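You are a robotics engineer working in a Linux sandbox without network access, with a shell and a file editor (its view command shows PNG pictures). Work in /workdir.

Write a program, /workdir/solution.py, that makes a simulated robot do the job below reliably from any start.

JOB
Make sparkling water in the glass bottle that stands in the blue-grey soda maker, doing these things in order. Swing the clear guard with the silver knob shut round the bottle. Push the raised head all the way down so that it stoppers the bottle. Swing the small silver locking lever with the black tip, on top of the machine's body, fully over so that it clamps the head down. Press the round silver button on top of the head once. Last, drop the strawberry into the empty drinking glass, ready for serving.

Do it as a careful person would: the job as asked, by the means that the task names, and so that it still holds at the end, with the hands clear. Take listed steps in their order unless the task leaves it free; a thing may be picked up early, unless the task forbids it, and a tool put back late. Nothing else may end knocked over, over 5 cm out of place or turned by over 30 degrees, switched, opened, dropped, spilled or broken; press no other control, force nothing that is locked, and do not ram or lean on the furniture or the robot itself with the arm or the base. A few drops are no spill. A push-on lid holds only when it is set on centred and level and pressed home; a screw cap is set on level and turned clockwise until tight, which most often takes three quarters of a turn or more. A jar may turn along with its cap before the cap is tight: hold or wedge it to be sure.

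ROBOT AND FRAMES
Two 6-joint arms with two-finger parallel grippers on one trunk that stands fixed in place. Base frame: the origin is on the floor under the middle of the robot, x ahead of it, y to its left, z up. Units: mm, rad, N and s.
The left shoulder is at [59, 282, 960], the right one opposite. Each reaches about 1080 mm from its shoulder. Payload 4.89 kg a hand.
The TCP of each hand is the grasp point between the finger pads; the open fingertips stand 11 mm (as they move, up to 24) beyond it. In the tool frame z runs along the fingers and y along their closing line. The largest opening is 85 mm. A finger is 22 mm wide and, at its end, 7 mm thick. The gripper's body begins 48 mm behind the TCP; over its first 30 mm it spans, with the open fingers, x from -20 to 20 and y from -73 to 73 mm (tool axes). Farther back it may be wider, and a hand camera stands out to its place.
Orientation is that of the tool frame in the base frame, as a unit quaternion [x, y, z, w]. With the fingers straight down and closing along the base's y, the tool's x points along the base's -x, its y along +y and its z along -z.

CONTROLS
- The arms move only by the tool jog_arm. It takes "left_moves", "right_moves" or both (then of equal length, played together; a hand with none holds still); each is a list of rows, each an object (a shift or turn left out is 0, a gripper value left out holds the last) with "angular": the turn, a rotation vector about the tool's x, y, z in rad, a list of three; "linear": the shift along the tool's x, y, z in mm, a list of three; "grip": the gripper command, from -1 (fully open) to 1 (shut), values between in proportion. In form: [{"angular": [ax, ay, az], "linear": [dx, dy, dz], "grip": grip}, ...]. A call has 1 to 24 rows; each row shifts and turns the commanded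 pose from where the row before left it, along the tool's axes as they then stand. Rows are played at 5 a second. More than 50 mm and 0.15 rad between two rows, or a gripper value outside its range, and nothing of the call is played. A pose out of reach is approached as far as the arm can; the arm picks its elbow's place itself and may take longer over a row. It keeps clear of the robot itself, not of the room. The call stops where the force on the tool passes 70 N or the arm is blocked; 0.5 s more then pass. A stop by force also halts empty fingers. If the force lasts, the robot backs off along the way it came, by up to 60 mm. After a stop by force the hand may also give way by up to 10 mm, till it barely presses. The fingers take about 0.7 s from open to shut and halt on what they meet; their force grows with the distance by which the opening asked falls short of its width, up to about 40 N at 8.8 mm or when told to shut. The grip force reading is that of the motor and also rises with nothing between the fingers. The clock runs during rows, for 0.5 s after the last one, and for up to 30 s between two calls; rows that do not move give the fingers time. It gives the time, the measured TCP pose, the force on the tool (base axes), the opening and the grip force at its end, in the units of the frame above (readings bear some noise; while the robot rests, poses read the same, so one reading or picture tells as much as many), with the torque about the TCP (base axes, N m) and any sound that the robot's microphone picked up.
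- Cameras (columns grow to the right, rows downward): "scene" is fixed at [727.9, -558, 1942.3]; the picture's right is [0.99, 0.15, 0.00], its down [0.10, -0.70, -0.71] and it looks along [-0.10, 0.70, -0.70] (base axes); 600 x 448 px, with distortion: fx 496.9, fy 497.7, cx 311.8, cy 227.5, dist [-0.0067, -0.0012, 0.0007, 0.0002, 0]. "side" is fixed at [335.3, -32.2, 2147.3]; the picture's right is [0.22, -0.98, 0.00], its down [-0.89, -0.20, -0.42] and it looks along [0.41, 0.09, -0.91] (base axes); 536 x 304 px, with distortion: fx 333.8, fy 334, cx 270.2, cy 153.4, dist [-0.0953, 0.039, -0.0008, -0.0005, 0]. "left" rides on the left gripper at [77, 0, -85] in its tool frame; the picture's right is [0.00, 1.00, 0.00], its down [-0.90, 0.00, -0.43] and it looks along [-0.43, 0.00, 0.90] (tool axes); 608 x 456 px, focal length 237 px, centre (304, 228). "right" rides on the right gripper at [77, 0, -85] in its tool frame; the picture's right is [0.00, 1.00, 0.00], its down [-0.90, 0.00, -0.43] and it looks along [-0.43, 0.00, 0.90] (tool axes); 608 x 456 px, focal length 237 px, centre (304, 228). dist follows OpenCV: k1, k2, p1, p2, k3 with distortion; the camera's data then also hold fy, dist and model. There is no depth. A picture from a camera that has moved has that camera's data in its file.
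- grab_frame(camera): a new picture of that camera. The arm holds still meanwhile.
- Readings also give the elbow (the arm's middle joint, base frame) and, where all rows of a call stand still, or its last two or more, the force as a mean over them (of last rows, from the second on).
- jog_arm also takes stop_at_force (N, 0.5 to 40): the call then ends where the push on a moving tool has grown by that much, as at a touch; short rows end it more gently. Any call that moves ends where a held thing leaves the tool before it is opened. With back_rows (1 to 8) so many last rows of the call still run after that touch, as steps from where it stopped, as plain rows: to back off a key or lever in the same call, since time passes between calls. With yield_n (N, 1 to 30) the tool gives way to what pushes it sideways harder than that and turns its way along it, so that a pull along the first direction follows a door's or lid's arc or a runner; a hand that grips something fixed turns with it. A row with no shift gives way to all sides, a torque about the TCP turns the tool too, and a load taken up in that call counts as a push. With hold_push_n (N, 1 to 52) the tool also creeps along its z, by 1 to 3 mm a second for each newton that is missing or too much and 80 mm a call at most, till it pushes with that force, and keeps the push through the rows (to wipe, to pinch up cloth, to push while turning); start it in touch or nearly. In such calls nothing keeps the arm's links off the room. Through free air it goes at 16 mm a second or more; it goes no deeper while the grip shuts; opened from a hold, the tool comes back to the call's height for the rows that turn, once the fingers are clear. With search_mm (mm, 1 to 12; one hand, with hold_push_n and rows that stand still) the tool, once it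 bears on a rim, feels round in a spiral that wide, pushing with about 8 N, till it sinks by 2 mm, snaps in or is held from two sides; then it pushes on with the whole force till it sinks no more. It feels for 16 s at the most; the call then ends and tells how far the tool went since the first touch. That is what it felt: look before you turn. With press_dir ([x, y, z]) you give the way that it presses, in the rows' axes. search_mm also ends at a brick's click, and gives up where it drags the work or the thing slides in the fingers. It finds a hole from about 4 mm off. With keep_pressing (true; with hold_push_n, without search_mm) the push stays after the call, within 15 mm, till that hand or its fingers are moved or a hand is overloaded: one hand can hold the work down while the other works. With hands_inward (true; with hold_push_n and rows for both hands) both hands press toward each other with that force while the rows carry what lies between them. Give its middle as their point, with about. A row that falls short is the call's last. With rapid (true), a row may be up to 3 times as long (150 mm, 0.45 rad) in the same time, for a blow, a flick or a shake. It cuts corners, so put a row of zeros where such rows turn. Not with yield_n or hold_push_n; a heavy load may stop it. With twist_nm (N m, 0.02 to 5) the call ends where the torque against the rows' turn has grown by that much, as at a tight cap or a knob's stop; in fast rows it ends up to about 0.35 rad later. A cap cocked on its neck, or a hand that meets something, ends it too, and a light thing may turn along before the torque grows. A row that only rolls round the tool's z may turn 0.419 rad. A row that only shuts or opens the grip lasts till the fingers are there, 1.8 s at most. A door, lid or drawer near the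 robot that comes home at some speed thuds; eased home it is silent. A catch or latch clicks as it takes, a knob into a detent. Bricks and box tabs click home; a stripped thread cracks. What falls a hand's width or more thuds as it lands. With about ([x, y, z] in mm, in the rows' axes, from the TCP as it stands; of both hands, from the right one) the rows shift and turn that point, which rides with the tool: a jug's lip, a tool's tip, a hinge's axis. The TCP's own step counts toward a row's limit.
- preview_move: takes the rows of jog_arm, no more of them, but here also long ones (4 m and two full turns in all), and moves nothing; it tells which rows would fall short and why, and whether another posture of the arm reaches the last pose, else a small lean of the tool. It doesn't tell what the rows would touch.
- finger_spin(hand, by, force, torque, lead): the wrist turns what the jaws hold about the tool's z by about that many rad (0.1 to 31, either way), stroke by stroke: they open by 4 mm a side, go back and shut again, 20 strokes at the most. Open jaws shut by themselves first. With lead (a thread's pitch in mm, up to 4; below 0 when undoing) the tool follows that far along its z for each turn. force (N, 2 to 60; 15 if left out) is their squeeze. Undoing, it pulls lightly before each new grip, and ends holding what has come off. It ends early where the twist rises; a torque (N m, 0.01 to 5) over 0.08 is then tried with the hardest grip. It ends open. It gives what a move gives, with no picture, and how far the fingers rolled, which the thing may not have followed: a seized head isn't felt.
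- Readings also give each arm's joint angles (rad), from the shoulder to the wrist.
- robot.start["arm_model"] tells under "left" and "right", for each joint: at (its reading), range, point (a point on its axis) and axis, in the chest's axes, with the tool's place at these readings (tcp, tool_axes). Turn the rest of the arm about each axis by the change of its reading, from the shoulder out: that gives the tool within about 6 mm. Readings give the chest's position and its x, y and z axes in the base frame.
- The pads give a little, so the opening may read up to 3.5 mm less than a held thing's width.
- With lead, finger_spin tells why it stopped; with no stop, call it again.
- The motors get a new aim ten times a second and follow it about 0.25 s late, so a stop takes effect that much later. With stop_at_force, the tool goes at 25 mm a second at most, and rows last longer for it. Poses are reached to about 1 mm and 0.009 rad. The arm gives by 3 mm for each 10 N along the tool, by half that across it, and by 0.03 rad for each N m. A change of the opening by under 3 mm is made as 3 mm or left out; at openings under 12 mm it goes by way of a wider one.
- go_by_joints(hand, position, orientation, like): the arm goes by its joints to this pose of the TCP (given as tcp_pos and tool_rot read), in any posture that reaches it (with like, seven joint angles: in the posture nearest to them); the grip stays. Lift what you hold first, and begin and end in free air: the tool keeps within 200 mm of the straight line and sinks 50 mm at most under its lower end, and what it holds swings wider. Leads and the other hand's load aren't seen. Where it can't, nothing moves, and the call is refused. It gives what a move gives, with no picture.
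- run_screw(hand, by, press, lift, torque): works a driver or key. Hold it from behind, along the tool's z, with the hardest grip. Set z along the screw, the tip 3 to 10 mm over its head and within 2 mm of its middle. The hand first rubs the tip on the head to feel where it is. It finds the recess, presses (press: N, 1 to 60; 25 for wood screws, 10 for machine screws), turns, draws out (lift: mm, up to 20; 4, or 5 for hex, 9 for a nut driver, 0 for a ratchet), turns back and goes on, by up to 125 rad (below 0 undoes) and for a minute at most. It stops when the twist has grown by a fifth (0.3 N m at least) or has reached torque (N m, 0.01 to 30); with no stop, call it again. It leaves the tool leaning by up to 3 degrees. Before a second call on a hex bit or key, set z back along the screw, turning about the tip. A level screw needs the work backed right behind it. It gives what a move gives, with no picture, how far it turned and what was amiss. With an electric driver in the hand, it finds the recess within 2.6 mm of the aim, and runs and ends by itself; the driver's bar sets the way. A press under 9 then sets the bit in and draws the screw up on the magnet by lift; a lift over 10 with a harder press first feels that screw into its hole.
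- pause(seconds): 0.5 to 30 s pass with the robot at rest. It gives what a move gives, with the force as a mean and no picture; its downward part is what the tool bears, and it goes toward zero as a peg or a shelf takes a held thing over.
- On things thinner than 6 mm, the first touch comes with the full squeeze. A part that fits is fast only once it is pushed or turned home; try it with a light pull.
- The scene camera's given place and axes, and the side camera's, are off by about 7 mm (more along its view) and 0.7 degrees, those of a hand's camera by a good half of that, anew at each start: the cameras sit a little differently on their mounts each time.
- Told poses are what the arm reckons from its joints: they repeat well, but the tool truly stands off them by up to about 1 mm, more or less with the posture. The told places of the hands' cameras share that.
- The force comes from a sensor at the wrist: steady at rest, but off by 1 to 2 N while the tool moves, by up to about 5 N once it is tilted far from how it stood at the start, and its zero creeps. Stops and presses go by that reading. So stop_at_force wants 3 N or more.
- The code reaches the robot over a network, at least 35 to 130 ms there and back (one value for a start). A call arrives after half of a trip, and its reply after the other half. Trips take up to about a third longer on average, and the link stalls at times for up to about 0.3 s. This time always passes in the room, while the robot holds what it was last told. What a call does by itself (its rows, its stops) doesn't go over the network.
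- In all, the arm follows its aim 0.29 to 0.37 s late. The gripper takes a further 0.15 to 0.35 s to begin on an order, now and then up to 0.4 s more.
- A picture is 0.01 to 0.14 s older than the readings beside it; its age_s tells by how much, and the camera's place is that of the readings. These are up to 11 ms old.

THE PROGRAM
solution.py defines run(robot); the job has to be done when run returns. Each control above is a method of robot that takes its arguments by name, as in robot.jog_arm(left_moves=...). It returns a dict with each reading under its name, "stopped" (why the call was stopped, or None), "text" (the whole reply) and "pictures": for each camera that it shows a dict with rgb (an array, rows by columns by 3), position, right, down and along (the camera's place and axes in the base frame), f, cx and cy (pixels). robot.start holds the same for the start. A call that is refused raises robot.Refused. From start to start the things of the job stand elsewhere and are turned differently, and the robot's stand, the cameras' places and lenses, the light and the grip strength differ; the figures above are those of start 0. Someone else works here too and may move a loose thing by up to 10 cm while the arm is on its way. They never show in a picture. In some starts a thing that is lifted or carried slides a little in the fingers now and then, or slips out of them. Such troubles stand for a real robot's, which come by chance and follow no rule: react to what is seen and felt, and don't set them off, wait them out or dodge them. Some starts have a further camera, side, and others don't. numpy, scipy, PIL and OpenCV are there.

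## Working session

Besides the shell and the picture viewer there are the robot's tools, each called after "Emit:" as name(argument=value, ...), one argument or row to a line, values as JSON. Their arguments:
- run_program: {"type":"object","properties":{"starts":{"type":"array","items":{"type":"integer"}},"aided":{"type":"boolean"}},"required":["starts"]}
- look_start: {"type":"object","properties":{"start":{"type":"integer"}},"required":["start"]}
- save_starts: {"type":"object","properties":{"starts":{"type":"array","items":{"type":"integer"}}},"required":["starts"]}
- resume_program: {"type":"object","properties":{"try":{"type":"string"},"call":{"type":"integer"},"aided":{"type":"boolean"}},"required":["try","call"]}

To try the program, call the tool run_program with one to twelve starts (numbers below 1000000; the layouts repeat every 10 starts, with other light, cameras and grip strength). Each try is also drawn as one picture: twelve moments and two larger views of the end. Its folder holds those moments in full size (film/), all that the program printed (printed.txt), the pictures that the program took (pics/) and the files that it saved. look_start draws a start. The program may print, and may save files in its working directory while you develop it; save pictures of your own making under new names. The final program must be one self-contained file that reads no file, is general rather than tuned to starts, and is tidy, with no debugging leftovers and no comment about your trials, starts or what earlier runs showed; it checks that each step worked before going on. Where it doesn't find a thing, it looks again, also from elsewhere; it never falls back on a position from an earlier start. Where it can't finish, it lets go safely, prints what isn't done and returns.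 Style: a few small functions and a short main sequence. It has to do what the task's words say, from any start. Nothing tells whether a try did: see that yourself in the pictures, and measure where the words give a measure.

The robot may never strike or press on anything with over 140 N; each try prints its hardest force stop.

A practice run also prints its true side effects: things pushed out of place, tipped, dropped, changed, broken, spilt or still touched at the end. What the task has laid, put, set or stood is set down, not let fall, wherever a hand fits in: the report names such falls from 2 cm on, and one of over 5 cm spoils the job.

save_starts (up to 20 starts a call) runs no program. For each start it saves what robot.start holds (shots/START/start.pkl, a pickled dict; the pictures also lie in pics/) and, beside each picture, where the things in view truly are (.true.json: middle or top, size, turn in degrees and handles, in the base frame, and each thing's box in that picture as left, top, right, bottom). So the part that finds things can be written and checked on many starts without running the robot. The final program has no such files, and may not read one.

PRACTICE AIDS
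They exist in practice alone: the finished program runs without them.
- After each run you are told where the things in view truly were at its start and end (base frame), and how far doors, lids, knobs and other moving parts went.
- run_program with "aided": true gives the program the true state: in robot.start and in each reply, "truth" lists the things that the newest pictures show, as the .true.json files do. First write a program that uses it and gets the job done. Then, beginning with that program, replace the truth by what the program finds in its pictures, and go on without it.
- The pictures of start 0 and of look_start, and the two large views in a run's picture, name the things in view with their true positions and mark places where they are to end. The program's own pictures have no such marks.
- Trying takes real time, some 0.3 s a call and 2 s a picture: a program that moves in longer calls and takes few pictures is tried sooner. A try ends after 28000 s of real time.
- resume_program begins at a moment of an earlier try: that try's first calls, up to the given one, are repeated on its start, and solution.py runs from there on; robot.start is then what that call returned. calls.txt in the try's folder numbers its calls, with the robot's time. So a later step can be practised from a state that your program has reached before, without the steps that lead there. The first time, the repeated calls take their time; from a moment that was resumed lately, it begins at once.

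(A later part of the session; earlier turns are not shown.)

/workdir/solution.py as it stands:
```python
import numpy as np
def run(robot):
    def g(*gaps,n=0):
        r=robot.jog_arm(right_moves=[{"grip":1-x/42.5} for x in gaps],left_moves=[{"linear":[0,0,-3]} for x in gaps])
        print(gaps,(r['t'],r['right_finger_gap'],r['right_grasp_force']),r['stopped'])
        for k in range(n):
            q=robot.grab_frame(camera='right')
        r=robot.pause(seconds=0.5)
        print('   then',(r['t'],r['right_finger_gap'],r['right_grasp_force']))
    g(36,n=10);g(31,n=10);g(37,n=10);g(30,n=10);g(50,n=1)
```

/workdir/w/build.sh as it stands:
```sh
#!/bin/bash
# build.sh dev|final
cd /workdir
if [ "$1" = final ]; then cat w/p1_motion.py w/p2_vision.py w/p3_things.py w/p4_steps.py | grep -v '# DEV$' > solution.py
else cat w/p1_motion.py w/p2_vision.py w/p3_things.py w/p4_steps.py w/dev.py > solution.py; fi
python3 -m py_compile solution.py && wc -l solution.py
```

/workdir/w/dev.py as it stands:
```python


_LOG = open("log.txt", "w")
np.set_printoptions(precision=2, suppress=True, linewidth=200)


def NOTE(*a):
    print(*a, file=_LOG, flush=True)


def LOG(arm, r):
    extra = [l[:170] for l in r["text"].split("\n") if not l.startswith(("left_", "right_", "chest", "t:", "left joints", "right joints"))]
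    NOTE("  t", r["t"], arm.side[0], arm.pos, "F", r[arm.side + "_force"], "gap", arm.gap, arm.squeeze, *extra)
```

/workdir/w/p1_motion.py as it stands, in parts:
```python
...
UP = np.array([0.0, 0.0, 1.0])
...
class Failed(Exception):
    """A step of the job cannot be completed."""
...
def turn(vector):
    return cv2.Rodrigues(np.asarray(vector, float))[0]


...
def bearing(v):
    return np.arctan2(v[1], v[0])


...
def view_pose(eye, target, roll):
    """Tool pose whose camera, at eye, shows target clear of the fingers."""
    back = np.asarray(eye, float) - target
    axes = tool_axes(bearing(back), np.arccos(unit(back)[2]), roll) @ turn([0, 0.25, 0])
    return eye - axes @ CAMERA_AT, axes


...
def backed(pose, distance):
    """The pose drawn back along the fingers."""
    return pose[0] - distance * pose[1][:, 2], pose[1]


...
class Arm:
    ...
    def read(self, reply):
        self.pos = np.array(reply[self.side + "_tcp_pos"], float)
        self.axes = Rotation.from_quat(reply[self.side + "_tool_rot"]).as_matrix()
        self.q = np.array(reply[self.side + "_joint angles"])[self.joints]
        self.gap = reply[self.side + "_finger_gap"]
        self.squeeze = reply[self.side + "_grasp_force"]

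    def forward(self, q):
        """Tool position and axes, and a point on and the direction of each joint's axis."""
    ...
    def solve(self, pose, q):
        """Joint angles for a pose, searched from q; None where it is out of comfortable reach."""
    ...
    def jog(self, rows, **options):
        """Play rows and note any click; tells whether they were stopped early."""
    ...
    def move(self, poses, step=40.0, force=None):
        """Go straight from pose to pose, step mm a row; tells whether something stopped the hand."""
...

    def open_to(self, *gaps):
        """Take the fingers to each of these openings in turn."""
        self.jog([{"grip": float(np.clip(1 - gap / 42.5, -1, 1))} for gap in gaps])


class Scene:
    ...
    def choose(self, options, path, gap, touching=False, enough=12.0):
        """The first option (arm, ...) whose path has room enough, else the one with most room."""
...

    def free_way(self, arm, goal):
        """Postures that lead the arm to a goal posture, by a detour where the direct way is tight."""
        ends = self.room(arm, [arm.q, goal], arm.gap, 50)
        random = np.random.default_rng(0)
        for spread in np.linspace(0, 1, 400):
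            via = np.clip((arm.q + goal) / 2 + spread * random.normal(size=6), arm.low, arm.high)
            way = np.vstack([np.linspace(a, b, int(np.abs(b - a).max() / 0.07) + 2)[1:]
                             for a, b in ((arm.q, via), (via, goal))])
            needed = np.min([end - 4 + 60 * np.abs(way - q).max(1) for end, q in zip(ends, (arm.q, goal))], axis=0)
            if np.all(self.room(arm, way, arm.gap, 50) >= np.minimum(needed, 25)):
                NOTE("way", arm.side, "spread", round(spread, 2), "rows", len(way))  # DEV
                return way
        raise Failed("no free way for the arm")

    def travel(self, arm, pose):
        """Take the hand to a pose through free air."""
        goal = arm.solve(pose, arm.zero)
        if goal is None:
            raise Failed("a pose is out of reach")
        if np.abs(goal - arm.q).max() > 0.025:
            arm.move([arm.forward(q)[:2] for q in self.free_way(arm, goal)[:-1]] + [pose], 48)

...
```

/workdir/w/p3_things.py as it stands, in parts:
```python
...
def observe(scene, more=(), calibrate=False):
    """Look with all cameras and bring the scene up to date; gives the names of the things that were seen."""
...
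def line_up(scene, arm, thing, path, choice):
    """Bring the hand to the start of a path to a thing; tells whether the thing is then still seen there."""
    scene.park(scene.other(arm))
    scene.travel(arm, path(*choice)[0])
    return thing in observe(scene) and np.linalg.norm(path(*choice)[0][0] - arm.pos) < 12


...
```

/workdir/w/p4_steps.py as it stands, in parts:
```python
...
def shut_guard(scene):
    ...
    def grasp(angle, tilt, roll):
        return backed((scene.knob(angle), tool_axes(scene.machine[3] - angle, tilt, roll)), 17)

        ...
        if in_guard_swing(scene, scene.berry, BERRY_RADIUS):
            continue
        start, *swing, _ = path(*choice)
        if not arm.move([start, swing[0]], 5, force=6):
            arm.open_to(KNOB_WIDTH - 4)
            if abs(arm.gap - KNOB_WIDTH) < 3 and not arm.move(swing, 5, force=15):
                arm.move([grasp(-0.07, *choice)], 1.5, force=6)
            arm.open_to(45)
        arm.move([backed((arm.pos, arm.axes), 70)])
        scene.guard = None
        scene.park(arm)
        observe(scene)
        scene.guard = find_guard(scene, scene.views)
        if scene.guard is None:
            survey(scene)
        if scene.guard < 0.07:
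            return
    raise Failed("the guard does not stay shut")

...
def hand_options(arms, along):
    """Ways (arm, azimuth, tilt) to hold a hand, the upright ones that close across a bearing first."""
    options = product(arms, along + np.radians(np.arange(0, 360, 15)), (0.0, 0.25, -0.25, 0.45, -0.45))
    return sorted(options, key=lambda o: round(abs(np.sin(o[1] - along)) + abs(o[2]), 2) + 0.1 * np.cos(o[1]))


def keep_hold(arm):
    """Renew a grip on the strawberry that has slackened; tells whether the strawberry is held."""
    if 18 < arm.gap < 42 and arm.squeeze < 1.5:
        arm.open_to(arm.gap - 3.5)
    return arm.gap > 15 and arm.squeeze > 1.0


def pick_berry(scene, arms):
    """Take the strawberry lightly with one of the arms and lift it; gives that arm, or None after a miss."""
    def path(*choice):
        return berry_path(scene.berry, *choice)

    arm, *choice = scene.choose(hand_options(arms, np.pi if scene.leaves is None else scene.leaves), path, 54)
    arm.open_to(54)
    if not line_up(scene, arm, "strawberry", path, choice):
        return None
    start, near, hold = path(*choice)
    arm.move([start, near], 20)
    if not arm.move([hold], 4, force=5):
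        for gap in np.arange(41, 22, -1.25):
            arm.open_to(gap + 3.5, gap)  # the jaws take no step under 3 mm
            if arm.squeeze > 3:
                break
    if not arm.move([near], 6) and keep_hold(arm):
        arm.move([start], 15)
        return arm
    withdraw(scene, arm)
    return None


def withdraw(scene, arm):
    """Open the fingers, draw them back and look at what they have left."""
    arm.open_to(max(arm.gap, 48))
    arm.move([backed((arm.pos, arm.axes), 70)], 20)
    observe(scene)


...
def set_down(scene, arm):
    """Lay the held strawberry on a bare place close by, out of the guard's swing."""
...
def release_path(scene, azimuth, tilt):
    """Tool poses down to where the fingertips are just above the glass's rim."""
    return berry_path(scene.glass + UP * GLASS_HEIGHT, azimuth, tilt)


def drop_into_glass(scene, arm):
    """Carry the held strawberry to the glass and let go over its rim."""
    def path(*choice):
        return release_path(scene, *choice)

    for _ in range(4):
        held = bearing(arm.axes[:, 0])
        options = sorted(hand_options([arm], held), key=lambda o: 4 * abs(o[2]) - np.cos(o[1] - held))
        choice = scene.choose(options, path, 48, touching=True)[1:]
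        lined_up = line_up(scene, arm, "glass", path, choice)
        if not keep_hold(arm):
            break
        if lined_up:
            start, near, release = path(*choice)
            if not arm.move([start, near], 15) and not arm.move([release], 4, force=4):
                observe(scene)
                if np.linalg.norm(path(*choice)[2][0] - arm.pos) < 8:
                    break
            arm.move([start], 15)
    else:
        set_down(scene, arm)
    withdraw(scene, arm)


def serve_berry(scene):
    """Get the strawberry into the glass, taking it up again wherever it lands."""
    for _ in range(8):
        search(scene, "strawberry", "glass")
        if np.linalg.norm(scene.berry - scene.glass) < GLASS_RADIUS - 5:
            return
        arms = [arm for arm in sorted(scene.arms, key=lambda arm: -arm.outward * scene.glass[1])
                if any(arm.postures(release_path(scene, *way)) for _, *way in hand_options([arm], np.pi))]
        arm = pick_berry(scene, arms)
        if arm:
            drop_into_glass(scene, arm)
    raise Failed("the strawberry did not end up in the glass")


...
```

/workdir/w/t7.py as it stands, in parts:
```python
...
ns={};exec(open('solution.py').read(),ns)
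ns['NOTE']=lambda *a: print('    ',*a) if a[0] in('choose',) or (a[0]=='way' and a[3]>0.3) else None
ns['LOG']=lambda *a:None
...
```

```bash
cd /workdir
python3 - <<'E'
p='w/p1_motion.py';s=open(p).read()
s=s.replace('''    def open_to(self, *gaps):
        """Take the fingers to each of these openings in turn."""
        self.jog([{"grip": float(np.clip(1 - gap / 42.5, -1, 1))} for gap in gaps])
''','''    def open_to(self, gap):
        self.jog([{"grip": float(np.clip(1 - gap / 42.5, -1, 1))}])
''')
a=s.index('    def free_way(');b=s.index('    def travel(')
s=s[:a]+'''    def free_way(self, arm, goal):
        """Postures that lead the arm to a goal posture, by the least detour that leaves room."""
        def room(postures):
            return self.room(arm, postures, arm.gap, 50)

        ends, halfway = room([arm.q, goal]), (arm.q + goal) / 2
        pos, axes = arm.forward(halfway)[:2]
        shifts = 60.0 * np.array(list(product(range(-5, 3), range(-5, 6), range(-1, 7))))
        for shift in sorted(shifts[shifts[:, 0] >= min(330 - pos[0], 0)], key=np.linalg.norm):
            via = arm.solve((pos + shift, axes), halfway)
            if via is None or room([via])[0] < min(ends.min() - 4, 25):
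                continue
            way = np.vstack([np.linspace(a, b, int(np.abs(b - a).max() / 0.07) + 2)[1:]
                             for a, b in ((arm.q, via), (via, goal))])
            needed = np.min([end - 4 + 60 * np.abs(way - q).max(1) for end, q in zip(ends, (arm.q, goal))], axis=0)
            if np.all(room(way) >= np.minimum(needed, 25)):
                NOTE("way", arm.side, "shift", np.linalg.norm(shift), shift, "rows", len(way))  # DEV
                return way
        raise Failed("no free way for the arm")

'''+s[b:]
open(p,'w').write(s)

p='w/p4_steps.py';s=open(p).read()
a=s.index('def keep_hold(');b=s.index('def pick_berry(')
s=s[:a]+'''def pinch(arm):
    """Close on the strawberry a millimetre at a time, each time from farther open: the jaws take no small steps."""
    for gap in range(40, 24, -1):
        arm.open_to(gap + 5)
        arm.open_to(gap)
        if arm.squeeze > 1.6:
            return


def keep_hold(arm):
    """Renew a grip on the strawberry that has gone slack; tells whether the strawberry is held."""
    if 22 < arm.gap < 42 and arm.squeeze < 0.6:
        arm.open_to(arm.gap - 4)
    return arm.gap > 15 and arm.squeeze >= 0.6


'''+s[b:]
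s=s.replace('''        for gap in np.arange(41, 22, -1.25):
            arm.open_to(gap + 3.5, gap)  # the jaws take no step under 3 mm
            if arm.squeeze > 3:
                break
''','''        pinch(arm)
''')
a=s.index('def drop_into_glass(');b=s.index('def serve_berry(')
s=s[:a]+'''def drop_into_glass(scene, arm):
    """Carry the held strawberry to the glass and let go over its rim."""
    def path(*choice):
        return release_path(scene, *choice)

    for _ in range(4):
        held = bearing(arm.axes[:, 0])
        options = sorted(hand_options([arm], held), key=lambda o: 4 * abs(o[2]) - np.cos(o[1] - held))
        choice = scene.choose(options, path, 48, touching=True)[1:]
        lined_up = line_up(scene, arm, "glass", path, choice)
        if not keep_hold(arm):
            return withdraw(scene, arm)
        if lined_up:
            start, near, release = path(*choice)
            if not arm.move([start, near], 15) and not arm.move([release], 4, force=4):
                observe(scene)
                if np.linalg.norm(path(*choice)[2][0] - arm.pos) < 8:
                    return withdraw(scene, arm)
            arm.move([start], 15)
    return set_down(scene, arm)


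def look_into_glass(scene, arm):
    """Look from straight above the glass, where its wall hides nothing."""
    def path(height, roll):
        return [view_pose(scene.glass + UP * height, scene.glass, roll)]

    rolls = sorted(np.arange(0, 6.2, 0.3), key=lambda roll: -path(300, roll)[0][1][:, 0] @ arm.axes[:, 0])
    options = product([arm], (300, 380, 460), rolls)
    scene.travel(arm, path(*scene.choose(options, path, arm.gap, enough=25)[1:])[0])
    observe(scene)


'''+s[b:]
s=s.replace('''            drop_into_glass(scene, arm)
    raise''','''            drop_into_glass(scene, arm)
            look_into_glass(scene, arm)
    raise''')
open(p,'w').write(s)
E
sed -i "s/a\[3\]>0.3/a[3]>0/; s/ns\['keep_hold'\]=.*/ns['keep_hold']=lambda a:True\n    def look(s,a,f=ns['look_into_glass']): f(s,a); s.berry=s.glass.copy()\n    ns['look_into_glass']=look/" w/t7.py
w/build.sh dev && python3 w/t7.py 0 1 2 3 4 5 6 7 8 9 2>&1 | grep -v "did not" | awk '!s[$0]++ || /==/ {print; if (/==/) delete s}' | cut -c1-150 | tr -s ' ' | tr '\n' ' ' | sed 's/== /\n/g; s/choose//g'
```

```text
881 solution.py

start 0  shut_guard   left [0.6 0. ] room 30  fake: out of comfortable reach left [ 754.82 229.68 1143.8 ]  way left shift 84.8528137423857 [-60. 60. 0.] rows 29  lower_head   left [-38. 0. 0.8] room 19  lock_head   right [0. 0.7 1.57] room 29  press_button   right [1.57 0.7 1.57] room 25  serve_berry   right [2.65 0. ] room 43   right [2.65 0. ] room 24   right [300. 4.5] room 29  way right shift 60.0 [-60. 0. 0.] rows 11 rows 557 cpu 0.5 
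start 1  shut_guard   left [0.6 0. ] room 30  way left shift 60.0 [ 0. 60. 0.] rows 30  way left shift 120.0 [ 0. 120. 0.] rows 30  lower_head   left [-38. 0. 0.8] room 19  lock_head   right [0. 0.7 1.57] room 29  press_button   right [1.57 0.7 1.57] room 25  serve_berry   right [4.52 0. ] room 43   right [-1.76 0. ] room 26   right [300. 1.2] room 32 rows 553 cpu 0.7 
start 2  shut_guard   left [0.6 0. ] room 30  way left shift 84.8528137423857 [60. 60. 0.] rows 30  lower_head   left [-38. 0. 0.8] room 19  lock_head   right [0. 0.7 1.57] room 29  press_button   right [1.57 0.7 1.57] room 25  serve_berry   right [-3.02 0. ] room 43   right [-3.02 0. ] room 19   right [380. 4.5] room 31  way right shift 60.0 [-60. 0. 0.] rows 19 rows 568 cpu 0.6 
start 3  shut_guard   left [0.6 0. ] room 30  way left shift 84.8528137423857 [60. 60. 0.] rows 30  lower_head   left [-38. 0. 0.8] room 19  lock_head   right [0. 0.7 1.57] room 29  press_button   right [1.57 0.7 1.57] room 25  serve_berry   right [4.21 0.45] room 19   right [-2.08 0. ] room 26   right [300. 2.1] room 56 rows 565 cpu 1.0 
start 4  shut_guard   left [0.4 0. ] room 14  way left shift 60.0 [ 0. 0. 60.] rows 28  fake: out of comfortable reach left [ 779.04 254.9 1152.13]  way left shift 84.8528137423857 [-60. 60. 0.] rows 29  lower_head   left [-38. 0. 1.] room 14  lock_head   right [0. 0.7 1.57] room 29  press_button   right [1.57 0.7 1.57] room 25  serve_berry   right [1.85 0. ] room 43   right [2.9 0.25] room 13  way right shift 60.0 [ 0. -60. 0.] rows 20   right [380. 5.1] room 73  way right shift 84.8528137423857 [-60. -60. 0.] rows 24 rows 608 cpu 0.9 
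start 5  shut_guard   left [0.6 0. ] room 30  way left shift 60.0 [ 0. 60. 0.] rows 29  lower_head   left [-38. 0. 0.8] room 19  lock_head   right [0. 0.7 1.57] room 29  press_button   right [1.57 0.7 1.57] room 25  serve_berry   right [2.69 0.25] room 42  way right shift 180.0 [-120. 120. -60.] rows 25   right [2.95 0.25] room 15  way right shift 120.0 [-120. 0. 0.] rows 11   right [380. 4.5] room 30  way right shift 84.8528137423857 [-60. -60. 0.] rows 15 rows 569 cpu 1.1 
start 6  shut_guard   left [0.6 0. ] room 30  way left shift 60.0 [ 0. 60. 0.] rows 30  way left shift 84.8528137423857 [60. 60. 0.] rows 30  lower_head   left [-38. 0. 0.8] room 19  lock_head   right [0. 0.7 1.57] room 29  press_button   right [1.57 0.7 1.57] room 25  serve_berry   right [-2.9 0. ] room 18  way right shift 274.9545416973504 [-120. 240. 60.] rows 24   right [-2.9 0.25] room 26  way right shift 305.9411708155671 [-240. -60. 180.] rows 18   right [300. 3.6] room 46  way right shift 60.0 [ 0. -60. 0.] rows 15 rows 582 cpu 3.1 
start 7  shut_guard   left [0.6 0. ] room 30  way left shift 60.0 [ 0. 60. 0.] rows 29  lower_head   left [-38. 0. 0.8] room 19  lock_head   right [0. 0.7 1.57] room 29  press_button   right [1.57 0.7 1.57] room 25  serve_berry   right [-2.06 0. ] room 19   right [-2.06 0. ] room 26   right [300. 2.1] room 53 rows 544 cpu 0.4 
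start 8  shut_guard   left [0.6 0. ] room 30  way left shift 60.0 [ 0. 60. 0.] rows 29  lower_head   left [-38. 0. 0.8] room 19  lock_head   right [0. 0.7 1.57] room 29  press_button   right [1.57 0.7 1.57] room 25  serve_berry   right [2.15 0. ] room 43   right [3.19 0. ] room 19  way right shift 189.73665961010275 [ 0. -180. -60.] rows 27   right [300. 3.9] room 42  way right shift 60.0 [-60. 0. 0.] rows 14 rows 591 cpu 1.1 
start 9  shut_guard   left [0.6 0. ] room 30  way left shift 60.0 [ 0. 60. 0.] rows 29  lower_head   left [-38. 0. 0.8] room 19  lock_head   right [0. 0.7 1.57] room 29  press_button   right [1.57 0.7 1.57] room 25  serve_berry   right [1.75 0. ] room 27  way right shift 134.16407864998737 [-120. 60. 0.] rows 36   right [1.75 0. ] room 26  way right shift 60.0 [-60. 0. 0.] rows 7   right [300. 4.5] room 78 rows 565 cpu 0.7 
```

```bash
cd /workdir && python3 - <<'E'
p='w/p4_steps.py';s=open(p).read()
s=s.replace('''        arm.move([backed((arm.pos, arm.axes), 70)])
        scene.guard = None
''','''        scene.guard = min(np.linspace(0, scene.guard, 30), key=lambda a: np.linalg.norm(grasp(a, *choice)[0] - arm.pos))
        arm.move([backed((arm.pos, arm.axes), 70)])
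''')
open(p,'w').write(s)
E
w/build.sh dev
```

```text
881 solution.py
```

Emit:
run_program(
  starts=[41,42,43,45,46,47],
)

```text
start 41: the program ran to its end; ended at 215 s after 126 calls; force stops 0; side effects: none; picture: runs/015_start41/film.png
truly, at the start (base frame, mm): soda maker guard middle [677.0, 190.0, 1073.0], turned to 90.0 degrees (shut 0.0, open 120.0); soda maker head middle [745.0, 47.0, 1349.0], slid to 153.7 (shut 0.0, open 155.0); soda maker head lock middle [750.0, -53.0, 1231.0], turned to 90.0 degrees (shut 0.0, open 90.0); soda maker button middle [735.0, 57.0, 1377.0], slid to -0.0 (shut 0.0, open 2.0); strawberry middle [499.0, 74.0, 967.0], turned 79.0 degrees; juice glass middle [585.0, -45.0, 997.0], turned -169.0 degrees; cork middle [700.0, -219.0, 972.0], turned 135.0 degrees; carafe middle [742.0, 49.0, 1056.0], turned -135.0 degrees; soda maker middle [767.0, 25.0, 1186.0], turned -135.0 degrees; paper towel roll middle [433.0, 253.0, 789.0], turned 142.0 degrees
truly, at the end (base frame, mm): soda maker guard middle [693.0, 70.0, 1073.0], turned to 0.0 degrees (shut 0.0, open 120.0); soda maker head middle [746.0, 47.0, 1196.0], slid to 0.7 (shut 0.0, open 155.0); soda maker head lock middle [750.0, -17.0, 1231.0], turned to 0.0 degrees (shut 0.0, open 90.0); soda maker button middle [736.0, 57.0, 1224.0], slid to -0.0 (shut 0.0, open 2.0); strawberry middle [579.0, -47.0, 976.0], turned 59.0 degrees; juice glass middle [586.0, -45.0, 997.0], turned -169.0 degrees
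truly, parts that move: soda maker guard turns from 0 (shut) to 120 (open) degrees: 90 at the start, 0 to 90 on the way, 0 at the end; soda maker head slides from 0 (shut) to 155 (open) mm: 153.7 at the start, -0 to 153.7 on the way, 0.7 at the end; soda maker head lock turns from 0 (shut) to 90 (open) degrees: 90 at the start, -0 to 90 on the way, 0 at the end; soda maker button slides from 0 (shut) to 2 (open) mm: -0 at the start, -0 to 2.3 on the way, -0 at the end

start 42: the program ran to its end; ended at 255 s after 164 calls; force stops 0; side effects: none; picture: runs/015_start42/film.png
truly, at the start (base frame, mm): soda maker guard middle [642.0, 155.0, 1073.0], turned to 90.0 degrees (shut 0.0, open 120.0); soda maker head middle [710.0, 11.0, 1349.0], slid to 153.7 (shut 0.0, open 155.0); soda maker head lock middle [715.0, -88.0, 1231.0], turned to 90.0 degrees (shut 0.0, open 90.0); soda maker button middle [700.0, 21.0, 1377.0], slid to -0.0 (shut 0.0, open 2.0); strawberry middle [436.0, -3.0, 967.0], turned -173.0 degrees; juice glass middle [611.0, -92.0, 997.0], turned 65.0 degrees; cork middle [665.0, -255.0, 972.0], turned 135.0 degrees; carafe middle [707.0, 14.0, 1056.0], turned -135.0 degrees; soda maker middle [732.0, -11.0, 1186.0], turned -135.0 degrees
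truly, at the end (base frame, mm): soda maker guard middle [659.0, 35.0, 1073.0], turned to 0.0 degrees (shut 0.0, open 120.0); soda maker head middle [712.0, 12.0, 1196.0], slid to 0.7 (shut 0.0, open 155.0); soda maker head lock middle [716.0, -53.0, 1231.0], turned to 0.0 degrees (shut 0.0, open 90.0); soda maker button middle [702.0, 22.0, 1224.0], slid to -0.0 (shut 0.0, open 2.0); strawberry middle [615.0, -86.0, 976.0], turned -176.0 degrees; juice glass middle [611.0, -92.0, 997.0], turned 65.0 degrees
truly, parts that move: soda maker guard turns from 0 (shut) to 120 (open) degrees: 90 at the start, 0 to 90.2 on the way, 0 at the end; soda maker head slides from 0 (shut) to 155 (open) mm: 153.7 at the start, -0 to 153.7 on the way, 0.7 at the end; soda maker head lock turns from 0 (shut) to 90 (open) degrees: 90 at the start, -0 to 90 on the way, 0 at the end; soda maker button slides from 0 (shut) to 2 (open) mm: -0 at the start, -0 to 2.3 on the way, -0 at the end

start 43: the program ran to its end; ended at 259 s after 156 calls; force stops 0; side effects: none; picture: runs/015_start43/film.png
truly, at the start (base frame, mm): soda maker guard middle [642.0, 155.0, 1073.0], turned to 90.0 degrees (shut 0.0, open 120.0); soda maker head middle [710.0, 11.0, 1349.0], slid to 153.7 (shut 0.0, open 155.0); soda maker head lock middle [715.0, -88.0, 1231.0], turned to 90.0 degrees (shut 0.0, open 90.0); soda maker button middle [700.0, 21.0, 1377.0], slid to -0.0 (shut 0.0, open 2.0); strawberry middle [598.0, -21.0, 967.0], turned -74.0 degrees; juice glass middle [464.0, -23.0, 997.0], turned -60.0 degrees; cork middle [665.0, -255.0, 972.0], turned 135.0 degrees; carafe middle [707.0, 14.0, 1056.0], turned -135.0 degrees; soda maker middle [732.0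, -11.0, 1186.0], turned -135.0 degrees
truly, at the end (base frame, mm): soda maker guard middle [657.0, 34.0, 1073.0], turned to 0.0 degrees (shut 0.0, open 120.0); soda maker head middle [710.0, 12.0, 1196.0], slid to 0.7 (shut 0.0, open 155.0); soda maker head lock middle [715.0, -53.0, 1231.0], turned to 0.0 degrees (shut 0.0, open 90.0); soda maker button middle [700.0, 22.0, 1224.0], slid to -0.0 (shut 0.0, open 2.0); strawberry middle [455.0, -22.0, 976.0], turned -74.0 degrees; juice glass middle [464.0, -23.0, 997.0], turned -60.0 degrees
truly, parts that move: soda maker guard turns from 0 (shut) to 120 (open) degrees: 90 at the start, -0 to 90.1 on the way, 0 at the end; soda maker head slides from 0 (shut) to 155 (open) mm: 153.7 at the start, -0 to 153.7 on the way, 0.7 at the end; soda maker head lock turns from 0 (shut) to 90 (open) degrees: 90 at the start, -0 to 90 on the way, 0 at the end; soda maker button slides from 0 (shut) to 2 (open) mm: -0 at the start, -0 to 2.1 on the way, -0 at the end

start 45: the program ran to its end; ended at 219 s after 147 calls; force stops 0; side effects: none; picture: runs/015_start45/film.png
truly, at the start (base frame, mm): soda maker guard middle [677.0, 120.0, 1073.0], turned to 90.0 degrees (shut 0.0, open 120.0); soda maker head middle [745.0, -24.0, 1349.0], slid to 153.7 (shut 0.0, open 155.0); soda maker head lock middle [750.0, -124.0, 1231.0], turned to 90.0 degrees (shut 0.0, open 90.0); soda maker button middle [735.0, -14.0, 1377.0], slid to -0.0 (shut 0.0, open 2.0); strawberry middle [608.0, 58.0, 967.0], turned 154.0 degrees; juice glass middle [684.0, -145.0, 997.0], turned -175.0 degrees; cork middle [700.0, -290.0, 972.0], turned 135.0 degrees; soda maker middle [767.0, -46.0, 1186.0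], turned -135.0 degrees; carafe middle [742.0, -21.0, 1056.0], turned -135.0 degrees
truly, at the end (base frame, mm): soda maker guard middle [677.0, 120.0, 1073.0], turned to 90.0 degrees (shut 0.0, open 120.0); soda maker head middle [745.0, -24.0, 1349.0], slid to 153.7 (shut 0.0, open 155.0); soda maker head lock middle [750.0, -124.0, 1231.0], turned to 90.0 degrees (shut 0.0, open 90.0); soda maker button middle [735.0, -14.0, 1377.0], slid to -0.0 (shut 0.0, open 2.0); strawberry middle [533.0, 41.0, 967.0], turned 153.0 degrees; juice glass middle [684.0, -145.0, 997.0], turned -175.0 degrees
truly, parts that move: soda maker guard turns from 0 (shut) to 120 (open) degrees: 90 at the start, 90 to 90 on the way, 90 at the end; soda maker head slides from 0 (shut) to 155 (open) mm: 153.7 at the start, 153.7 to 153.7 on the way, 153.7 at the end; soda maker head lock turns from 0 (shut) to 90 (open) degrees: 90 at the start, 90 to 90 on the way, 90 at the end; soda maker button slides from 0 (shut) to 2 (open) mm: -0 at the start, -0 to -0 on the way, -0 at the end
Stopped: no free way for the arm. Not done: shut the guard, push the head down, swing the locking lever over, press the button, drop the strawberry into the glass.

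start 46: the program ran to its end; ended at 150 s after 93 calls; force stops 0; side effects: none; picture: runs/015_start46/film.png
truly, at the start (base frame, mm): soda maker guard middle [607.0, 190.0, 1073.0], turned to 90.0 degrees (shut 0.0, open 120.0); soda maker head middle [675.0, 47.0, 1349.0], slid to 153.7 (shut 0.0, open 155.0); soda maker head lock middle [679.0, -53.0, 1231.0], turned to 90.0 degrees (shut 0.0, open 90.0); soda maker button middle [665.0, 57.0, 1377.0], slid to -0.0 (shut 0.0, open 2.0); strawberry middle [521.0, 169.0, 967.0], turned -166.0 degrees; juice glass middle [695.0, -145.0, 997.0], turned -27.0 degrees; cork middle [629.0, -219.0, 972.0], turned 135.0 degrees; carafe middle [672.0, 49.0, 1056.0], turned -135.0 degrees; soda maker middle [697.0, 25.0, 1186.0], turned -135.0 degrees
truly, at the end (base frame, mm): soda maker guard middle [607.0, 190.0, 1073.0], turned to 90.0 degrees (shut 0.0, open 120.0); soda maker head middle [675.0, 47.0, 1349.0], slid to 153.7 (shut 0.0, open 155.0); soda maker head lock middle [679.0, -53.0, 1231.0], turned to 90.0 degrees (shut 0.0, open 90.0); soda maker button middle [665.0, 57.0, 1377.0], slid to -0.0 (shut 0.0, open 2.0); strawberry middle [461.0, 177.0, 967.0], turned -164.0 degrees; juice glass middle [695.0, -145.0, 997.0], turned -27.0 degrees
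truly, parts that move: soda maker guard turns from 0 (shut) to 120 (open) degrees: 90 at the start, 90 to 90 on the way, 90 at the end; soda maker head slides from 0 (shut) to 155 (open) mm: 153.7 at the start, 153.7 to 153.7 on the way, 153.7 at the end; soda maker head lock turns from 0 (shut) to 90 (open) degrees: 90 at the start, 90 to 90 on the way, 90 at the end; soda maker button slides from 0 (shut) to 2 (open) mm: -0 at the start, -0 to -0 on the way, -0 at the end
Stopped: no arm gets there with room to spare. Not done: shut the guard, push the head down, swing the locking lever over, press the button, drop the strawberry into the glass.

start 47: the program ran to its end; ended at 217 s after 131 calls; force stops 0; side effects: none; picture: runs/015_start47/film.png
truly, at the start (base frame, mm): soda maker guard middle [677.0, 120.0, 1073.0], turned to 90.0 degrees (shut 0.0, open 120.0); soda maker head middle [745.0, -24.0, 1349.0], slid to 153.7 (shut 0.0, open 155.0); soda maker head lock middle [750.0, -124.0, 1231.0], turned to 90.0 degrees (shut 0.0, open 90.0); soda maker button middle [735.0, -14.0, 1377.0], slid to -0.0 (shut 0.0, open 2.0); strawberry middle [556.0, -153.0, 967.0], turned -118.0 degrees; juice glass middle [502.0, -57.0, 997.0], turned -126.0 degrees; cork middle [700.0, -290.0, 972.0], turned 135.0 degrees; soda maker middle [767.0, -46.0, 1186.0], turned -135.0 degrees; carafe middle [742.0, -21.0, 1056.0], turned -135.0 degrees
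truly, at the end (base frame, mm): soda maker guard middle [693.0, -1.0, 1073.0], turned to 0.0 degrees (shut 0.0, open 120.0); soda maker head middle [746.0, -24.0, 1196.0], slid to 0.7 (shut 0.0, open 155.0); soda maker head lock middle [750.0, -88.0, 1231.0], turned to 0.0 degrees (shut 0.0, open 90.0); soda maker button middle [736.0, -14.0, 1224.0], slid to -0.0 (shut 0.0, open 2.0); strawberry middle [501.0, -50.0, 976.0], turned -121.0 degrees; juice glass middle [502.0, -57.0, 997.0], turned -126.0 degrees
truly, parts that move: soda maker guard turns from 0 (shut) to 120 (open) degrees: 90 at the start, 0 to 90.1 on the way, 0 at the end; soda maker head slides from 0 (shut) to 155 (open) mm: 153.7 at the start, -0 to 153.7 on the way, 0.7 at the end; soda maker head lock turns from 0 (shut) to 90 (open) degrees: 90 at the start, -0 to 90 on the way, 0 at the end; soda maker button slides from 0 (shut) to 2 (open) mm: -0 at the start, -0 to 2.3 on the way, -0 at the end
```

```bash
cd /workdir && for s in 45 46; do echo "#### $s"; sed -n '/===== shut/,$p' runs/015_start$s/log.txt | grep -v "^peak" | awk '!(/^  t/ && $NF<0.3 && prev==$4$5$6){print} {prev=$4$5$6}' | cut -c1-170; done; for s in 42 43; do echo "#### $s"; sed -n '/===== drop/,$p' runs/015_start$s/log.txt | grep -v "^peak" | awk '!(/^  t/ && $NF<0.3 && prev==$4$5$6){print} {prev=$4$5$6}' | cut -c1-170; done
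```

```text
#### 45
===== shut the guard
choose left [3.71 0.25] room 17
  t 43.7 l [ 458.7  311.5 1386.5] F [0.0, -0.6, -0.5] gap 54.4 0.0
way left shift 189.73665961010275 [   0. -180.   60.] rows 26
  t 49.9 l [ 583.3   46.8 1105.7] F [0.1, -0.6, -0.1] gap 54.4 0.1
  t 51.1 l [ 585.    45.8 1064.9] F [-0.2, -0.7, 0.2] gap 54.4 0.0
machine [734.42 -14.89 953.12 134.63] share 0.59
glass [ 682.   -145.    953.12] berry [603.99  57.36 953.12] 138
  t 55.8 l [ 593.4   50.9 1016.1] F [-0.1, -1.0, 0.6] gap 54.4 0.1
  t 58.4 l [600.7  55.1 981.8] F [0.2, -1.0, 0.3] gap 54.4 0.1
  t 59.7 l [600.7  55.1 981.9] F [0.1, -1.0, 0.1] gap 45.1 0.0
  t 61.0 l [600.7  55.1 981.8] F [0.0, -0.9, 0.4] gap 40.3 0.1
  t 62.5 l [600.7  55.1 981.9] F [0.0, -0.9, 0.2] gap 44.3 0.0
  t 72.4 l [600.7  55.1 982. ] F [0.0, -1.1, 0.5] gap 36.8 0.4
  t 75.2 l [600.6  55.3 982.3] F [-0.2, -0.9, 1.4] gap 35.9 2.0
  t 76.4 l [596.9  52.7 997.7] F [0.1, -0.9, -0.1] gap 34.9 0.1 stopped in row 3 (left hand): the held thing left the tool; the commanded pose is now the measured one
  t 77.7 l [597.   52.7 997.6] F [0.2, -1.1, 0.1] gap 47.7 0.0
  t 79.3 l [ 582.1   43.5 1065.2] F [0.0, -1.5, -0.5] gap 47.7 0.0
machine [734.39 -14.67 953.12 134.49] share 0.57
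glass [ 682.   -143.5   953.12] berry [604.73  56.13 953.12] 138
choose left [3.45 0.25] room 14
  t 84.1 l [ 582.2   43.5 1065.1] F [0.0, -1.3, -0.2] gap 53.5 0.0
way left shift 0.0 [0. 0. 0.] rows 6
  t 86.1 l [ 581.2   48.3 1065. ] F [0.0, -1.4, 0.0] gap 53.5 0.0
machine [734.32 -14.79 953.12 134.89] share 0.63
glass [ 683.5  -145.    953.12] berry [604.87  57.24 953.12] 141
  t 90.8 l [ 593.4   53.2 1016.1] F [0.0, -1.4, -0.1] gap 53.5 0.1
  t 93.3 l [601.7  56.  982.3] F [0.3, -1.0, 0.0] gap 53.5 0.0
  t 94.4 l [601.6  55.9 982.3] F [0.2, -1.0, -0.2] gap 44.7 0.2
  t 95.8 l [601.6  55.9 982.4] F [0.5, -1.2, -0.1] gap 39.7 0.2
  t 97.1 l [601.6  55.9 982.3] F [0.4, -1.2, -0.1] gap 43.7 0.1
  t 98.4 l [601.6  55.9 982.4] F [0.1, -0.9, -0.1] gap 38.9 0.1
  t 99.6 l [601.6  55.9 982.3] F [0.1, -1.2, -0.2] gap 42.8 0.0
  t 103.0 l [601.6  55.9 982.4] F [0.3, -1.0, -0.3] gap 36.8 0.2
  t 104.7 l [601.6  55.9 982.3] F [0.2, -1.2, -0.2] gap 40.7 0.1
  t 108.7 l [601.6  55.9 982.4] F [0.2, -1.2, -0.1] gap 35.3 0.7
  t 111.3 l [601.6  55.9 982.5] F [0.2, -1.0, -0.1] gap 34.9 1.4
  t 114.2 l [601.5  55.9 982.6] F [0.2, -1.2, 0.3] gap 34.4 2.9
  t 115.4 l [597.5  55.4 996.1] F [-0.3, -1.3, -0.3] gap 32.8 0.1 stopped in row 3 (left hand): the held thing left the tool; the commanded pose is now the measured one
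  t 116.7 l [597.4  55.3 995.9] F [-0.1, -1.4, -0.6] gap 47.7 0.1
  t 118.3 l [ 580.5   50.3 1063.9] F [0.2, -1.1, -0.8] gap 47.7 0.0
machine [734.25 -14.86 953.12 134.91] share 0.61
glass [ 683.5  -145.    953.12] berry [605.27  55.14 953.12] 143
choose left [3.54 0.25] room 17
  t 123.1 l [ 580.7   50.4 1063.8] F [-0.1, -1.3, -0.7] gap 53.5 0.2
way left shift 0.0 [0. 0. 0.] rows 2
  t 124.2 l [ 583.    45.7 1064.5] F [-0.4, -1.1, -0.3] gap 53.5 0.1
machine [734.37 -14.82 953.12 134.78] share 0.6
glass [ 683.5  -145.    953.12] berry [605.37  54.38 953.12] 140
  t 128.9 l [ 593.5   48.3 1016.9] F [-0.4, -1.0, -0.1] gap 53.5 0.0
  t 131.4 l [602.1  53.  981.8] F [-0.1, -1.1, 0.0] gap 53.5 0.0
  t 132.8 l [602.1  52.9 981.9] F [-0.1, -0.9, 0.0] gap 44.7 0.0
  t 143.8 l [602.1  52.9 981.9] F [-0.1, -0.8, 0.0] gap 35.9 0.3
  t 144.9 l [602.1  52.9 982. ] F [0.0, -0.8, 0.0] gap 39.9 0.1
  t 146.3 l [602.   52.9 982.1] F [0.0, -0.9, 0.1] gap 35.7 0.9
  t 147.8 l [602.1  52.9 982.1] F [0.1, -0.7, -0.2] gap 39.7 0.0
  t 148.9 l [601.6  53.2 982.9] F [-1.3, -1.2, 2.5] gap 34.0 13.8
  t 149.8 l [600.7  52.2 989.6] F [-0.1, -0.6, -0.3] gap 35.3 0.1 stopped in row 2 (left hand): the held thing left the tool; the commanded pose is now the measured one
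  t 151.1 l [600.5  52.1 989.8] F [-0.1, -1.0, -0.1] gap 48.3 0.1
  t 152.6 l [ 584.8   45.5 1057.2] F [0.1, -0.9, -0.6] gap 48.3 0.1
machine [734.57 -14.38 953.12 134.67] share 0.6
glass [ 683.5  -145.    953.12] berry [606.69  52.84 953.12] 141
choose left [8.49 0.  ] room 13
  t 157.2 l [ 584.5   45.5 1057.5] F [-0.4, -1.0, -0.4] gap 54.4 0.1
way left shift 134.16407864998737 [-120.  -60.    0.] rows 21
  t 162.2 l [ 607.5   53.1 1065.1] F [0.1, -0.2, -0.1] gap 54.4 0.1
machine [734.43 -14.88 953.12 135.  ] share 0.64
glass [ 682.   -143.5   953.12] berry [608.21  53.93 953.12] 160
  t 167.1 l [ 607.7   53.3 1016.3] F [0.6, 0.3, 0.1] gap 54.4 0.1
  t 169.6 l [609.3  53.8 980.1] F [0.4, 0.2, 0.1] gap 54.4 0.0
  t 171.0 l [609.2  53.7 980.1] F [0.3, 0.1, 0.3] gap 45.1 0.1
  t 184.8 l [609.2  53.6 980.1] F [0.4, -0.3, 0.2] gap 40.3 0.0
  t 189.0 l [609.2  53.6 980.2] F [0.3, -0.4, 0.1] gap 34.4 0.0
  t 190.5 l [609.2  53.6 980.1] F [0.5, -0.1, 0.0] gap 38.4 0.0
  t 194.7 l [609.2  53.6 980.1] F [0.5, -0.1, 0.0] gap 32.8 1.9
  t 196.7 l [ 607.9   54.7 1015.5] F [0.3, 0.3, -0.3] gap 32.8 1.8
  t 198.2 l [ 607.8   53.8 1065.8] F [0.4, -0.1, -0.6] gap 32.8 1.5
choose left [4] room 37
way left shift 0.0 [0. 0. 0.] rows 4
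  t 200.1 l [ 528.9   40.6 1064.5] F [0.5, 0.2, -0.4] gap 32.8 1.5
  t 201.8 l [528.8  41.3 994.4] F [0.5, 0.0, -0.2] gap 32.8 2.1
  t 204.2 l [528.8  41.2 980.1] F [0.2, 0.3, 0.0] gap 32.8 1.8
  t 205.5 l [528.9  41.2 980.1] F [0.2, 0.1, 0.1] gap 48.3 0.1
  t 207.0 l [ 528.7   41.3 1049.7] F [0.3, -0.1, -0.5] gap 48.3 0.0
machine [734.44 -14.77 953.12 134.81] share 0.61
glass [ 683.5  -143.5   953.12] berry [530.86  42.48 953.12] 159
choose left [0.6 0. ] room 30
  t 211.7 l [ 528.8   41.2 1049.7] F [0.2, 0.0, -0.5] gap 45.1 0.1
way left shift 84.8528137423857 [-60. -60.   0.] rows 17
  t 218.9 l [ 456.8  311.9 1386.2] F [0.3, -0.9, -1.0] gap 45.1 0.1
#### 46
===== shut the guard
choose right [-2.43  0.45] room 8
  t 43.4 r [ 458.3 -311.2 1386.5] F [0.8, -0.9, 1.3] gap 54.2 0.0
way right shift 60.0 [-60.   0.   0.] rows 24
  t 49.0 r [ 485.2  138.9 1059.3] F [-0.1, -0.5, 0.5] gap 54.2 0.0
machine [664.35  55.91 952.87 134.8 ] share 0.65
glass [ 694.   -145.    952.87] berry [517.58 170.55 952.87] None
  t 53.6 r [ 500.9  156.4 1014.1] F [0.2, -0.2, 0.9] gap 54.2 0.0
  t 56.2 r [511.3 165.1 982.9] F [0.1, -0.5, 0.6] gap 53.9 0.0
  t 57.5 r [511.3 165.  982.9] F [0.2, -0.9, 1.1] gap 45.3 0.0
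  t 58.9 r [511.3 165.  983. ] F [0.3, -0.2, 1.1] gap 40.3 0.0
  t 82.8 r [511.3 165.  983.2] F [0.0, -0.4, 1.4] gap 30.7 15.2
  t 83.9 r [507.5 162.  993.1] F [-0.2, 0.2, 0.2] gap 34.4 0.0 stopped in row 3 (right hand): the held thing left the tool; the commanded pose is now the measured one
  t 85.5 r [507.4 161.8 993.3] F [0.2, 0.4, 0.2] gap 48.4 0.1
  t 87.0 r [ 484.1  142.1 1055.6] F [0.6, 0.2, -0.1] gap 48.4 0.0
machine [664.23  56.16 952.87 134.79] share 0.66
glass [ 695.5  -145.    952.87] berry [517.5  167.61 952.87] -176
choose right [-2.54  0.45] room 9
  t 92.1 r [ 484.2  142.3 1056.4] F [0.7, 0.3, -0.2] gap 54.2 0.0
way right shift 0.0 [0. 0. 0.] rows 2
  t 93.3 r [ 481.2  141.9 1059.1] F [0.6, -0.2, 0.6] gap 54.2 0.1
machine [664.18  56.13 952.87 134.77] share 0.61
glass [ 694.   -145.    952.87] berry [518.05 170.39 952.87] None
  t 97.9 r [ 499.1  157.9 1014.2] F [0.3, -0.1, 1.1] gap 54.2 0.0
  t 100.4 r [511.8 166.5 982.2] F [0.3, -0.2, 0.6] gap 54.2 0.0
  t 101.8 r [511.8 166.5 982.1] F [0.3, -0.2, 0.8] gap 45.3 0.1
  t 104.8 r [511.8 166.5 982.2] F [0.2, -0.2, 0.7] gap 44.3 0.1
  t 106.0 r [511.9 166.5 982.2] F [0.3, 0.0, 0.6] gap 39.1 0.0
  t 113.2 r [511.8 166.5 982.2] F [0.5, -0.2, 0.8] gap 41.2 0.1
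  t 124.8 r [511.9 166.5 982.2] F [0.7, 0.2, 0.9] gap 37.2 0.0
  t 126.1 r [511.8 166.5 982.2] F [0.7, 0.1, 0.5] gap 32.9 0.6
  t 129.1 r [511.8 166.5 982.2] F [0.0, 0.1, 0.6] gap 31.9 2.0
  t 131.1 r [ 499.1  158.  1014.5] F [0.1, -0.3, 0.1] gap 31.9 2.6
  t 132.7 r [ 481.8  145.1 1058.8] F [0.7, 0.0, 0.4] gap 31.9 2.0
choose right [0] room 43
way right shift 0.0 [0. 0. 0.] rows 2
  t 134.2 r [ 423.3  153.6 1054.9] F [1.0, 0.3, 0.0] gap 31.9 2.5
  t 136.0 r [447.  171.1 991.6] F [0.6, 0.4, 0.1] gap 31.9 2.0
  t 138.4 r [452.6 174.3 981.7] F [0.0, -0.4, 0.4] gap 31.9 2.1 stopped in row 8 (right hand): the force on the tool changed by as much as was asked; the commanded pose n
  t 139.8 r [452.5 174.3 981.8] F [0.2, -0.5, 0.8] gap 47.7 0.1
  t 141.3 r [ 427.   156.5 1044.9] F [0.5, 0.3, 0.1] gap 47.7 0.0
machine [664.25  56.08 952.87 134.92] share 0.64
glass [ 695.5  -145.    952.87] berry [457.52 178.45 952.87] None
way right shift 0.0 [0. 0. 0.] rows 24
  t 150.0 r [ 458.3 -311.1 1387.1] F [0.0, -0.7, 1.0] gap 47.7 0.1
#### 42
===== drop the strawberry into the glass
choose right [3.14 0.  ] room 43
  t 145.8 r [ 459.1 -311.4 1385. ] F [-1.0, -1.4, -4.3] gap 54.1 0.1
way right shift 0.0 [0. 0. 0.] rows 18
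  t 150.1 r [ 430.9   -3.  1064.5] F [-0.1, -1.1, -0.2] gap 54.1 0.1
machine [702.41  21.27 952.48 134.27] share 0.48
glass [610.   -92.5  952.48] berry [432.06  -2.82 952.48] -169
  t 153.8 r [ 432.1   -2.6 1014.6] F [-0.2, -1.1, 0.2] gap 54.1 0.1
  t 156.3 r [432.1  -2.8 980.6] F [-0.3, -0.4, 0.4] gap 54.1 0.1
  t 157.5 r [432.1  -2.9 980.6] F [-0.2, -0.2, 0.2] gap 44.9 0.1
  t 175.6 r [432.1  -2.9 980.7] F [-0.4, -0.5, 0.6] gap 33.2 1.1
  t 178.3 r [432.1  -2.9 980.8] F [-0.5, -0.5, 0.8] gap 31.6 7.7
  t 179.2 r [432.   -3.  991.8] F [-0.3, -0.7, 0.1] gap 37.6 1.5 stopped in row 3 (right hand): the held thing left the tool; the commanded pose is now the measured one
  t 180.7 r [432.  -3. 992.] F [-0.1, -0.3, -0.1] gap 47.9 0.1
  t 182.1 r [ 432.    -3.1 1062.6] F [-0.4, -0.4, 0.0] gap 47.9 0.0
machine [702.28  21.32 952.48 134.34] share 0.49
glass [610.   -92.5  952.48] berry [432.39  -2.04 952.48] -170
choose right [-2.96  0.  ] room 43
  t 185.7 r [ 432.    -3.1 1062.4] F [-0.4, -0.6, -0.1] gap 54.1 0.1
way right shift 0.0 [0. 0. 0.] rows 4
  t 187.2 r [ 431.9   -2.3 1064.8] F [-0.2, -0.5, -0.2] gap 54.1 0.0
machine [702.42  21.36 952.48 134.25] share 0.51
glass [610.   -92.5  952.48] berry [432.34  -2.4  952.48] -171
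  t 190.8 r [ 432.5   -1.6 1015. ] F [-0.6, -0.8, 1.0] gap 54.1 0.0
  t 193.2 r [432.4  -3.2 980. ] F [-0.1, -0.5, 0.3] gap 54.1 0.0
  t 194.9 r [432.4  -3.1 980. ] F [0.1, -0.4, 0.5] gap 44.9 0.1
  t 215.0 r [432.4  -3.1 980. ] F [-0.2, -0.5, 0.4] gap 32.5 0.8
  t 217.5 r [432.4  -3.1 980. ] F [0.1, -0.2, 0.7] gap 32.0 1.2
  t 220.2 r [432.4  -3.1 980. ] F [0.0, -0.5, 0.7] gap 31.3 3.5
  t 222.1 r [ 432.2   -2.3 1014. ] F [0.2, -0.5, 0.2] gap 31.3 3.6
  t 223.5 r [ 432.4   -1.9 1065.7] F [-0.2, -0.2, 0.1] gap 31.3 3.2
choose right [-2.96  0.  ] room 20
way right shift 0.0 [0. 0. 0.] rows 8
  t 225.8 r [ 609.9  -92.9 1155.8] F [-0.5, -0.3, 0.0] gap 31.3 3.2
machine [702.33  20.97 952.48 134.15] share 0.36
glass [610.   -92.5  952.48] berry None None
  t 229.7 r [ 610.   -92.7 1104.7] F [-0.2, -0.7, 0.7] gap 31.3 3.1
  t 232.3 r [ 609.9  -92.8 1069.4] F [0.0, -0.7, 0.6] gap 31.3 3.8
machine [702.98  20.61 952.48 134.37] share 0.38
glass [610.   -94.   952.48] berry None None
  t 236.7 r [ 610.   -92.8 1069.7] F [-0.1, -0.9, 0.7] gap 47.6 0.0
  t 238.2 r [ 610.1  -92.7 1139.4] F [0.1, -1.2, -0.5] gap 47.6 0.1
machine [702.58  20.67 952.48 133.89] share 0.47
glass [610.   -92.5  952.48] berry [618.07 -82.98 952.48] -162
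choose right [300.    4.5] room 25
way right shift 60.0 [-60.   0.   0.] rows 20
  t 245.2 r [ 621.3 -144.7 1150.9] F [-0.1, -1.2, -0.8] gap 47.6 0.1
machine [699.84  22.67 952.48 133.2 ] share 0.46
glass [610.   -92.5  952.48] berry [618.54 -79.86 952.48] None
way right shift 0.0 [0. 0. 0.] rows 30
  t 253.2 r [ 490.9 -301.6 1347. ] F [-0.7, -1.5, -3.1] gap 47.6 0.0
  t 255.1 r [ 459.7 -310.9 1386.8] F [-0.8, -1.8, -3.9] gap 47.6 0.0
#### 43
===== drop the strawberry into the glass
choose right [3.14 0.  ] room 20
  t 206.7 r [ 459.  -310.2 1387.9] F [0.5, 0.3, 1.4] gap 54.4 0.1
way right shift 0.0 [0. 0. 0.] rows 14
  t 210.2 r [ 577.4  -81.2 1063.8] F [0.3, -0.4, 0.2] gap 54.4 0.0
machine [701.17  20.87 951.12 133.07] share 0.31
glass [463.   -22.   951.12] berry [579.22 -83.7  951.12] None
  t 214.3 r [ 579.6  -83.6 1013.5] F [0.0, -0.4, 0.4] gap 54.4 0.0
  t 216.8 r [579.6 -83.8 978.3] F [-0.2, 0.0, 0.5] gap 54.4 0.0
  t 218.1 r [579.6 -83.9 978.3] F [-0.1, -0.2, 0.5] gap 45.2 0.0
  t 222.1 r [579.6 -83.8 978.3] F [-0.2, 0.0, 0.5] gap 39.4 0.1
  t 223.6 r [579.6 -83.9 978.3] F [0.0, -0.2, 0.6] gap 43.5 0.0
  t 225.6 r [579.6 -83.9 978.5] F [-0.1, -0.2, 0.6] gap 40.8 0.7 stopped in row 1 (right hand): the held thing left the tool; the commanded pose is now the measured one
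  t 227.1 r [579.6 -83.9 978.6] F [-0.1, -0.1, 0.6] gap 42.2 0.1
  t 228.4 r [579.6 -83.9 978.7] F [-0.4, -0.2, 0.9] gap 38.1 1.0
  t 231.3 r [579.6 -83.9 978.8] F [-0.1, -0.1, 0.9] gap 37.7 2.7
  t 233.2 r [ 579.8  -83.9 1013.8] F [-0.1, -0.3, -0.6] gap 37.7 2.8
  t 234.7 r [ 578.4  -84.4 1063.5] F [0.2, 0.0, -0.4] gap 37.7 2.9
choose right [-3.14  0.  ] room 26
way right shift 0.0 [0. 0. 0.] rows 4
  t 236.2 r [ 463.4  -20.4 1152.7] F [0.4, 0.0, -0.4] gap 37.7 2.8
machine [700.31  22.62 951.12 134.36] share 0.39
glass [463.   -22.   951.12] berry None None
  t 240.2 r [ 463.   -21.6 1103.9] F [-0.2, -0.2, 0.1] gap 37.7 3.0
  t 242.7 r [ 463.   -21.4 1068.6] F [-0.2, -0.4, 0.1] gap 37.7 3.0
machine [700.06  22.16 951.12 135.14] share 0.36
glass [463.   -22.   951.12] berry None None
  t 246.9 r [ 463.   -21.4 1068.8] F [-0.2, -0.4, 0.3] gap 47.9 0.0 heard: thud
  t 248.4 r [ 462.9  -21.8 1138.6] F [-0.1, -0.4, -0.3] gap 47.9 0.1
machine [700.08  22.02 951.12 134.52] share 0.4
glass [463.   -22.   951.12] berry [463.84 -24.86 951.12] None
choose right [300.    3.3] room 40
way right shift 0.0 [0. 0. 0.] rows 6
  t 252.7 r [ 515.3  -30.8 1149.9] F [-0.5, -0.5, -0.7] gap 47.9 0.0
machine [699.72  21.87 951.12 134.61] share 0.39
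glass [463.   -23.5  951.12] berry [446.78 -27.25 951.12] -78
way right shift 0.0 [0. 0. 0.] rows 16
  t 259.1 r [ 460.  -310.8 1387.1] F [0.3, 0.1, 1.4] gap 47.9 0.0
```

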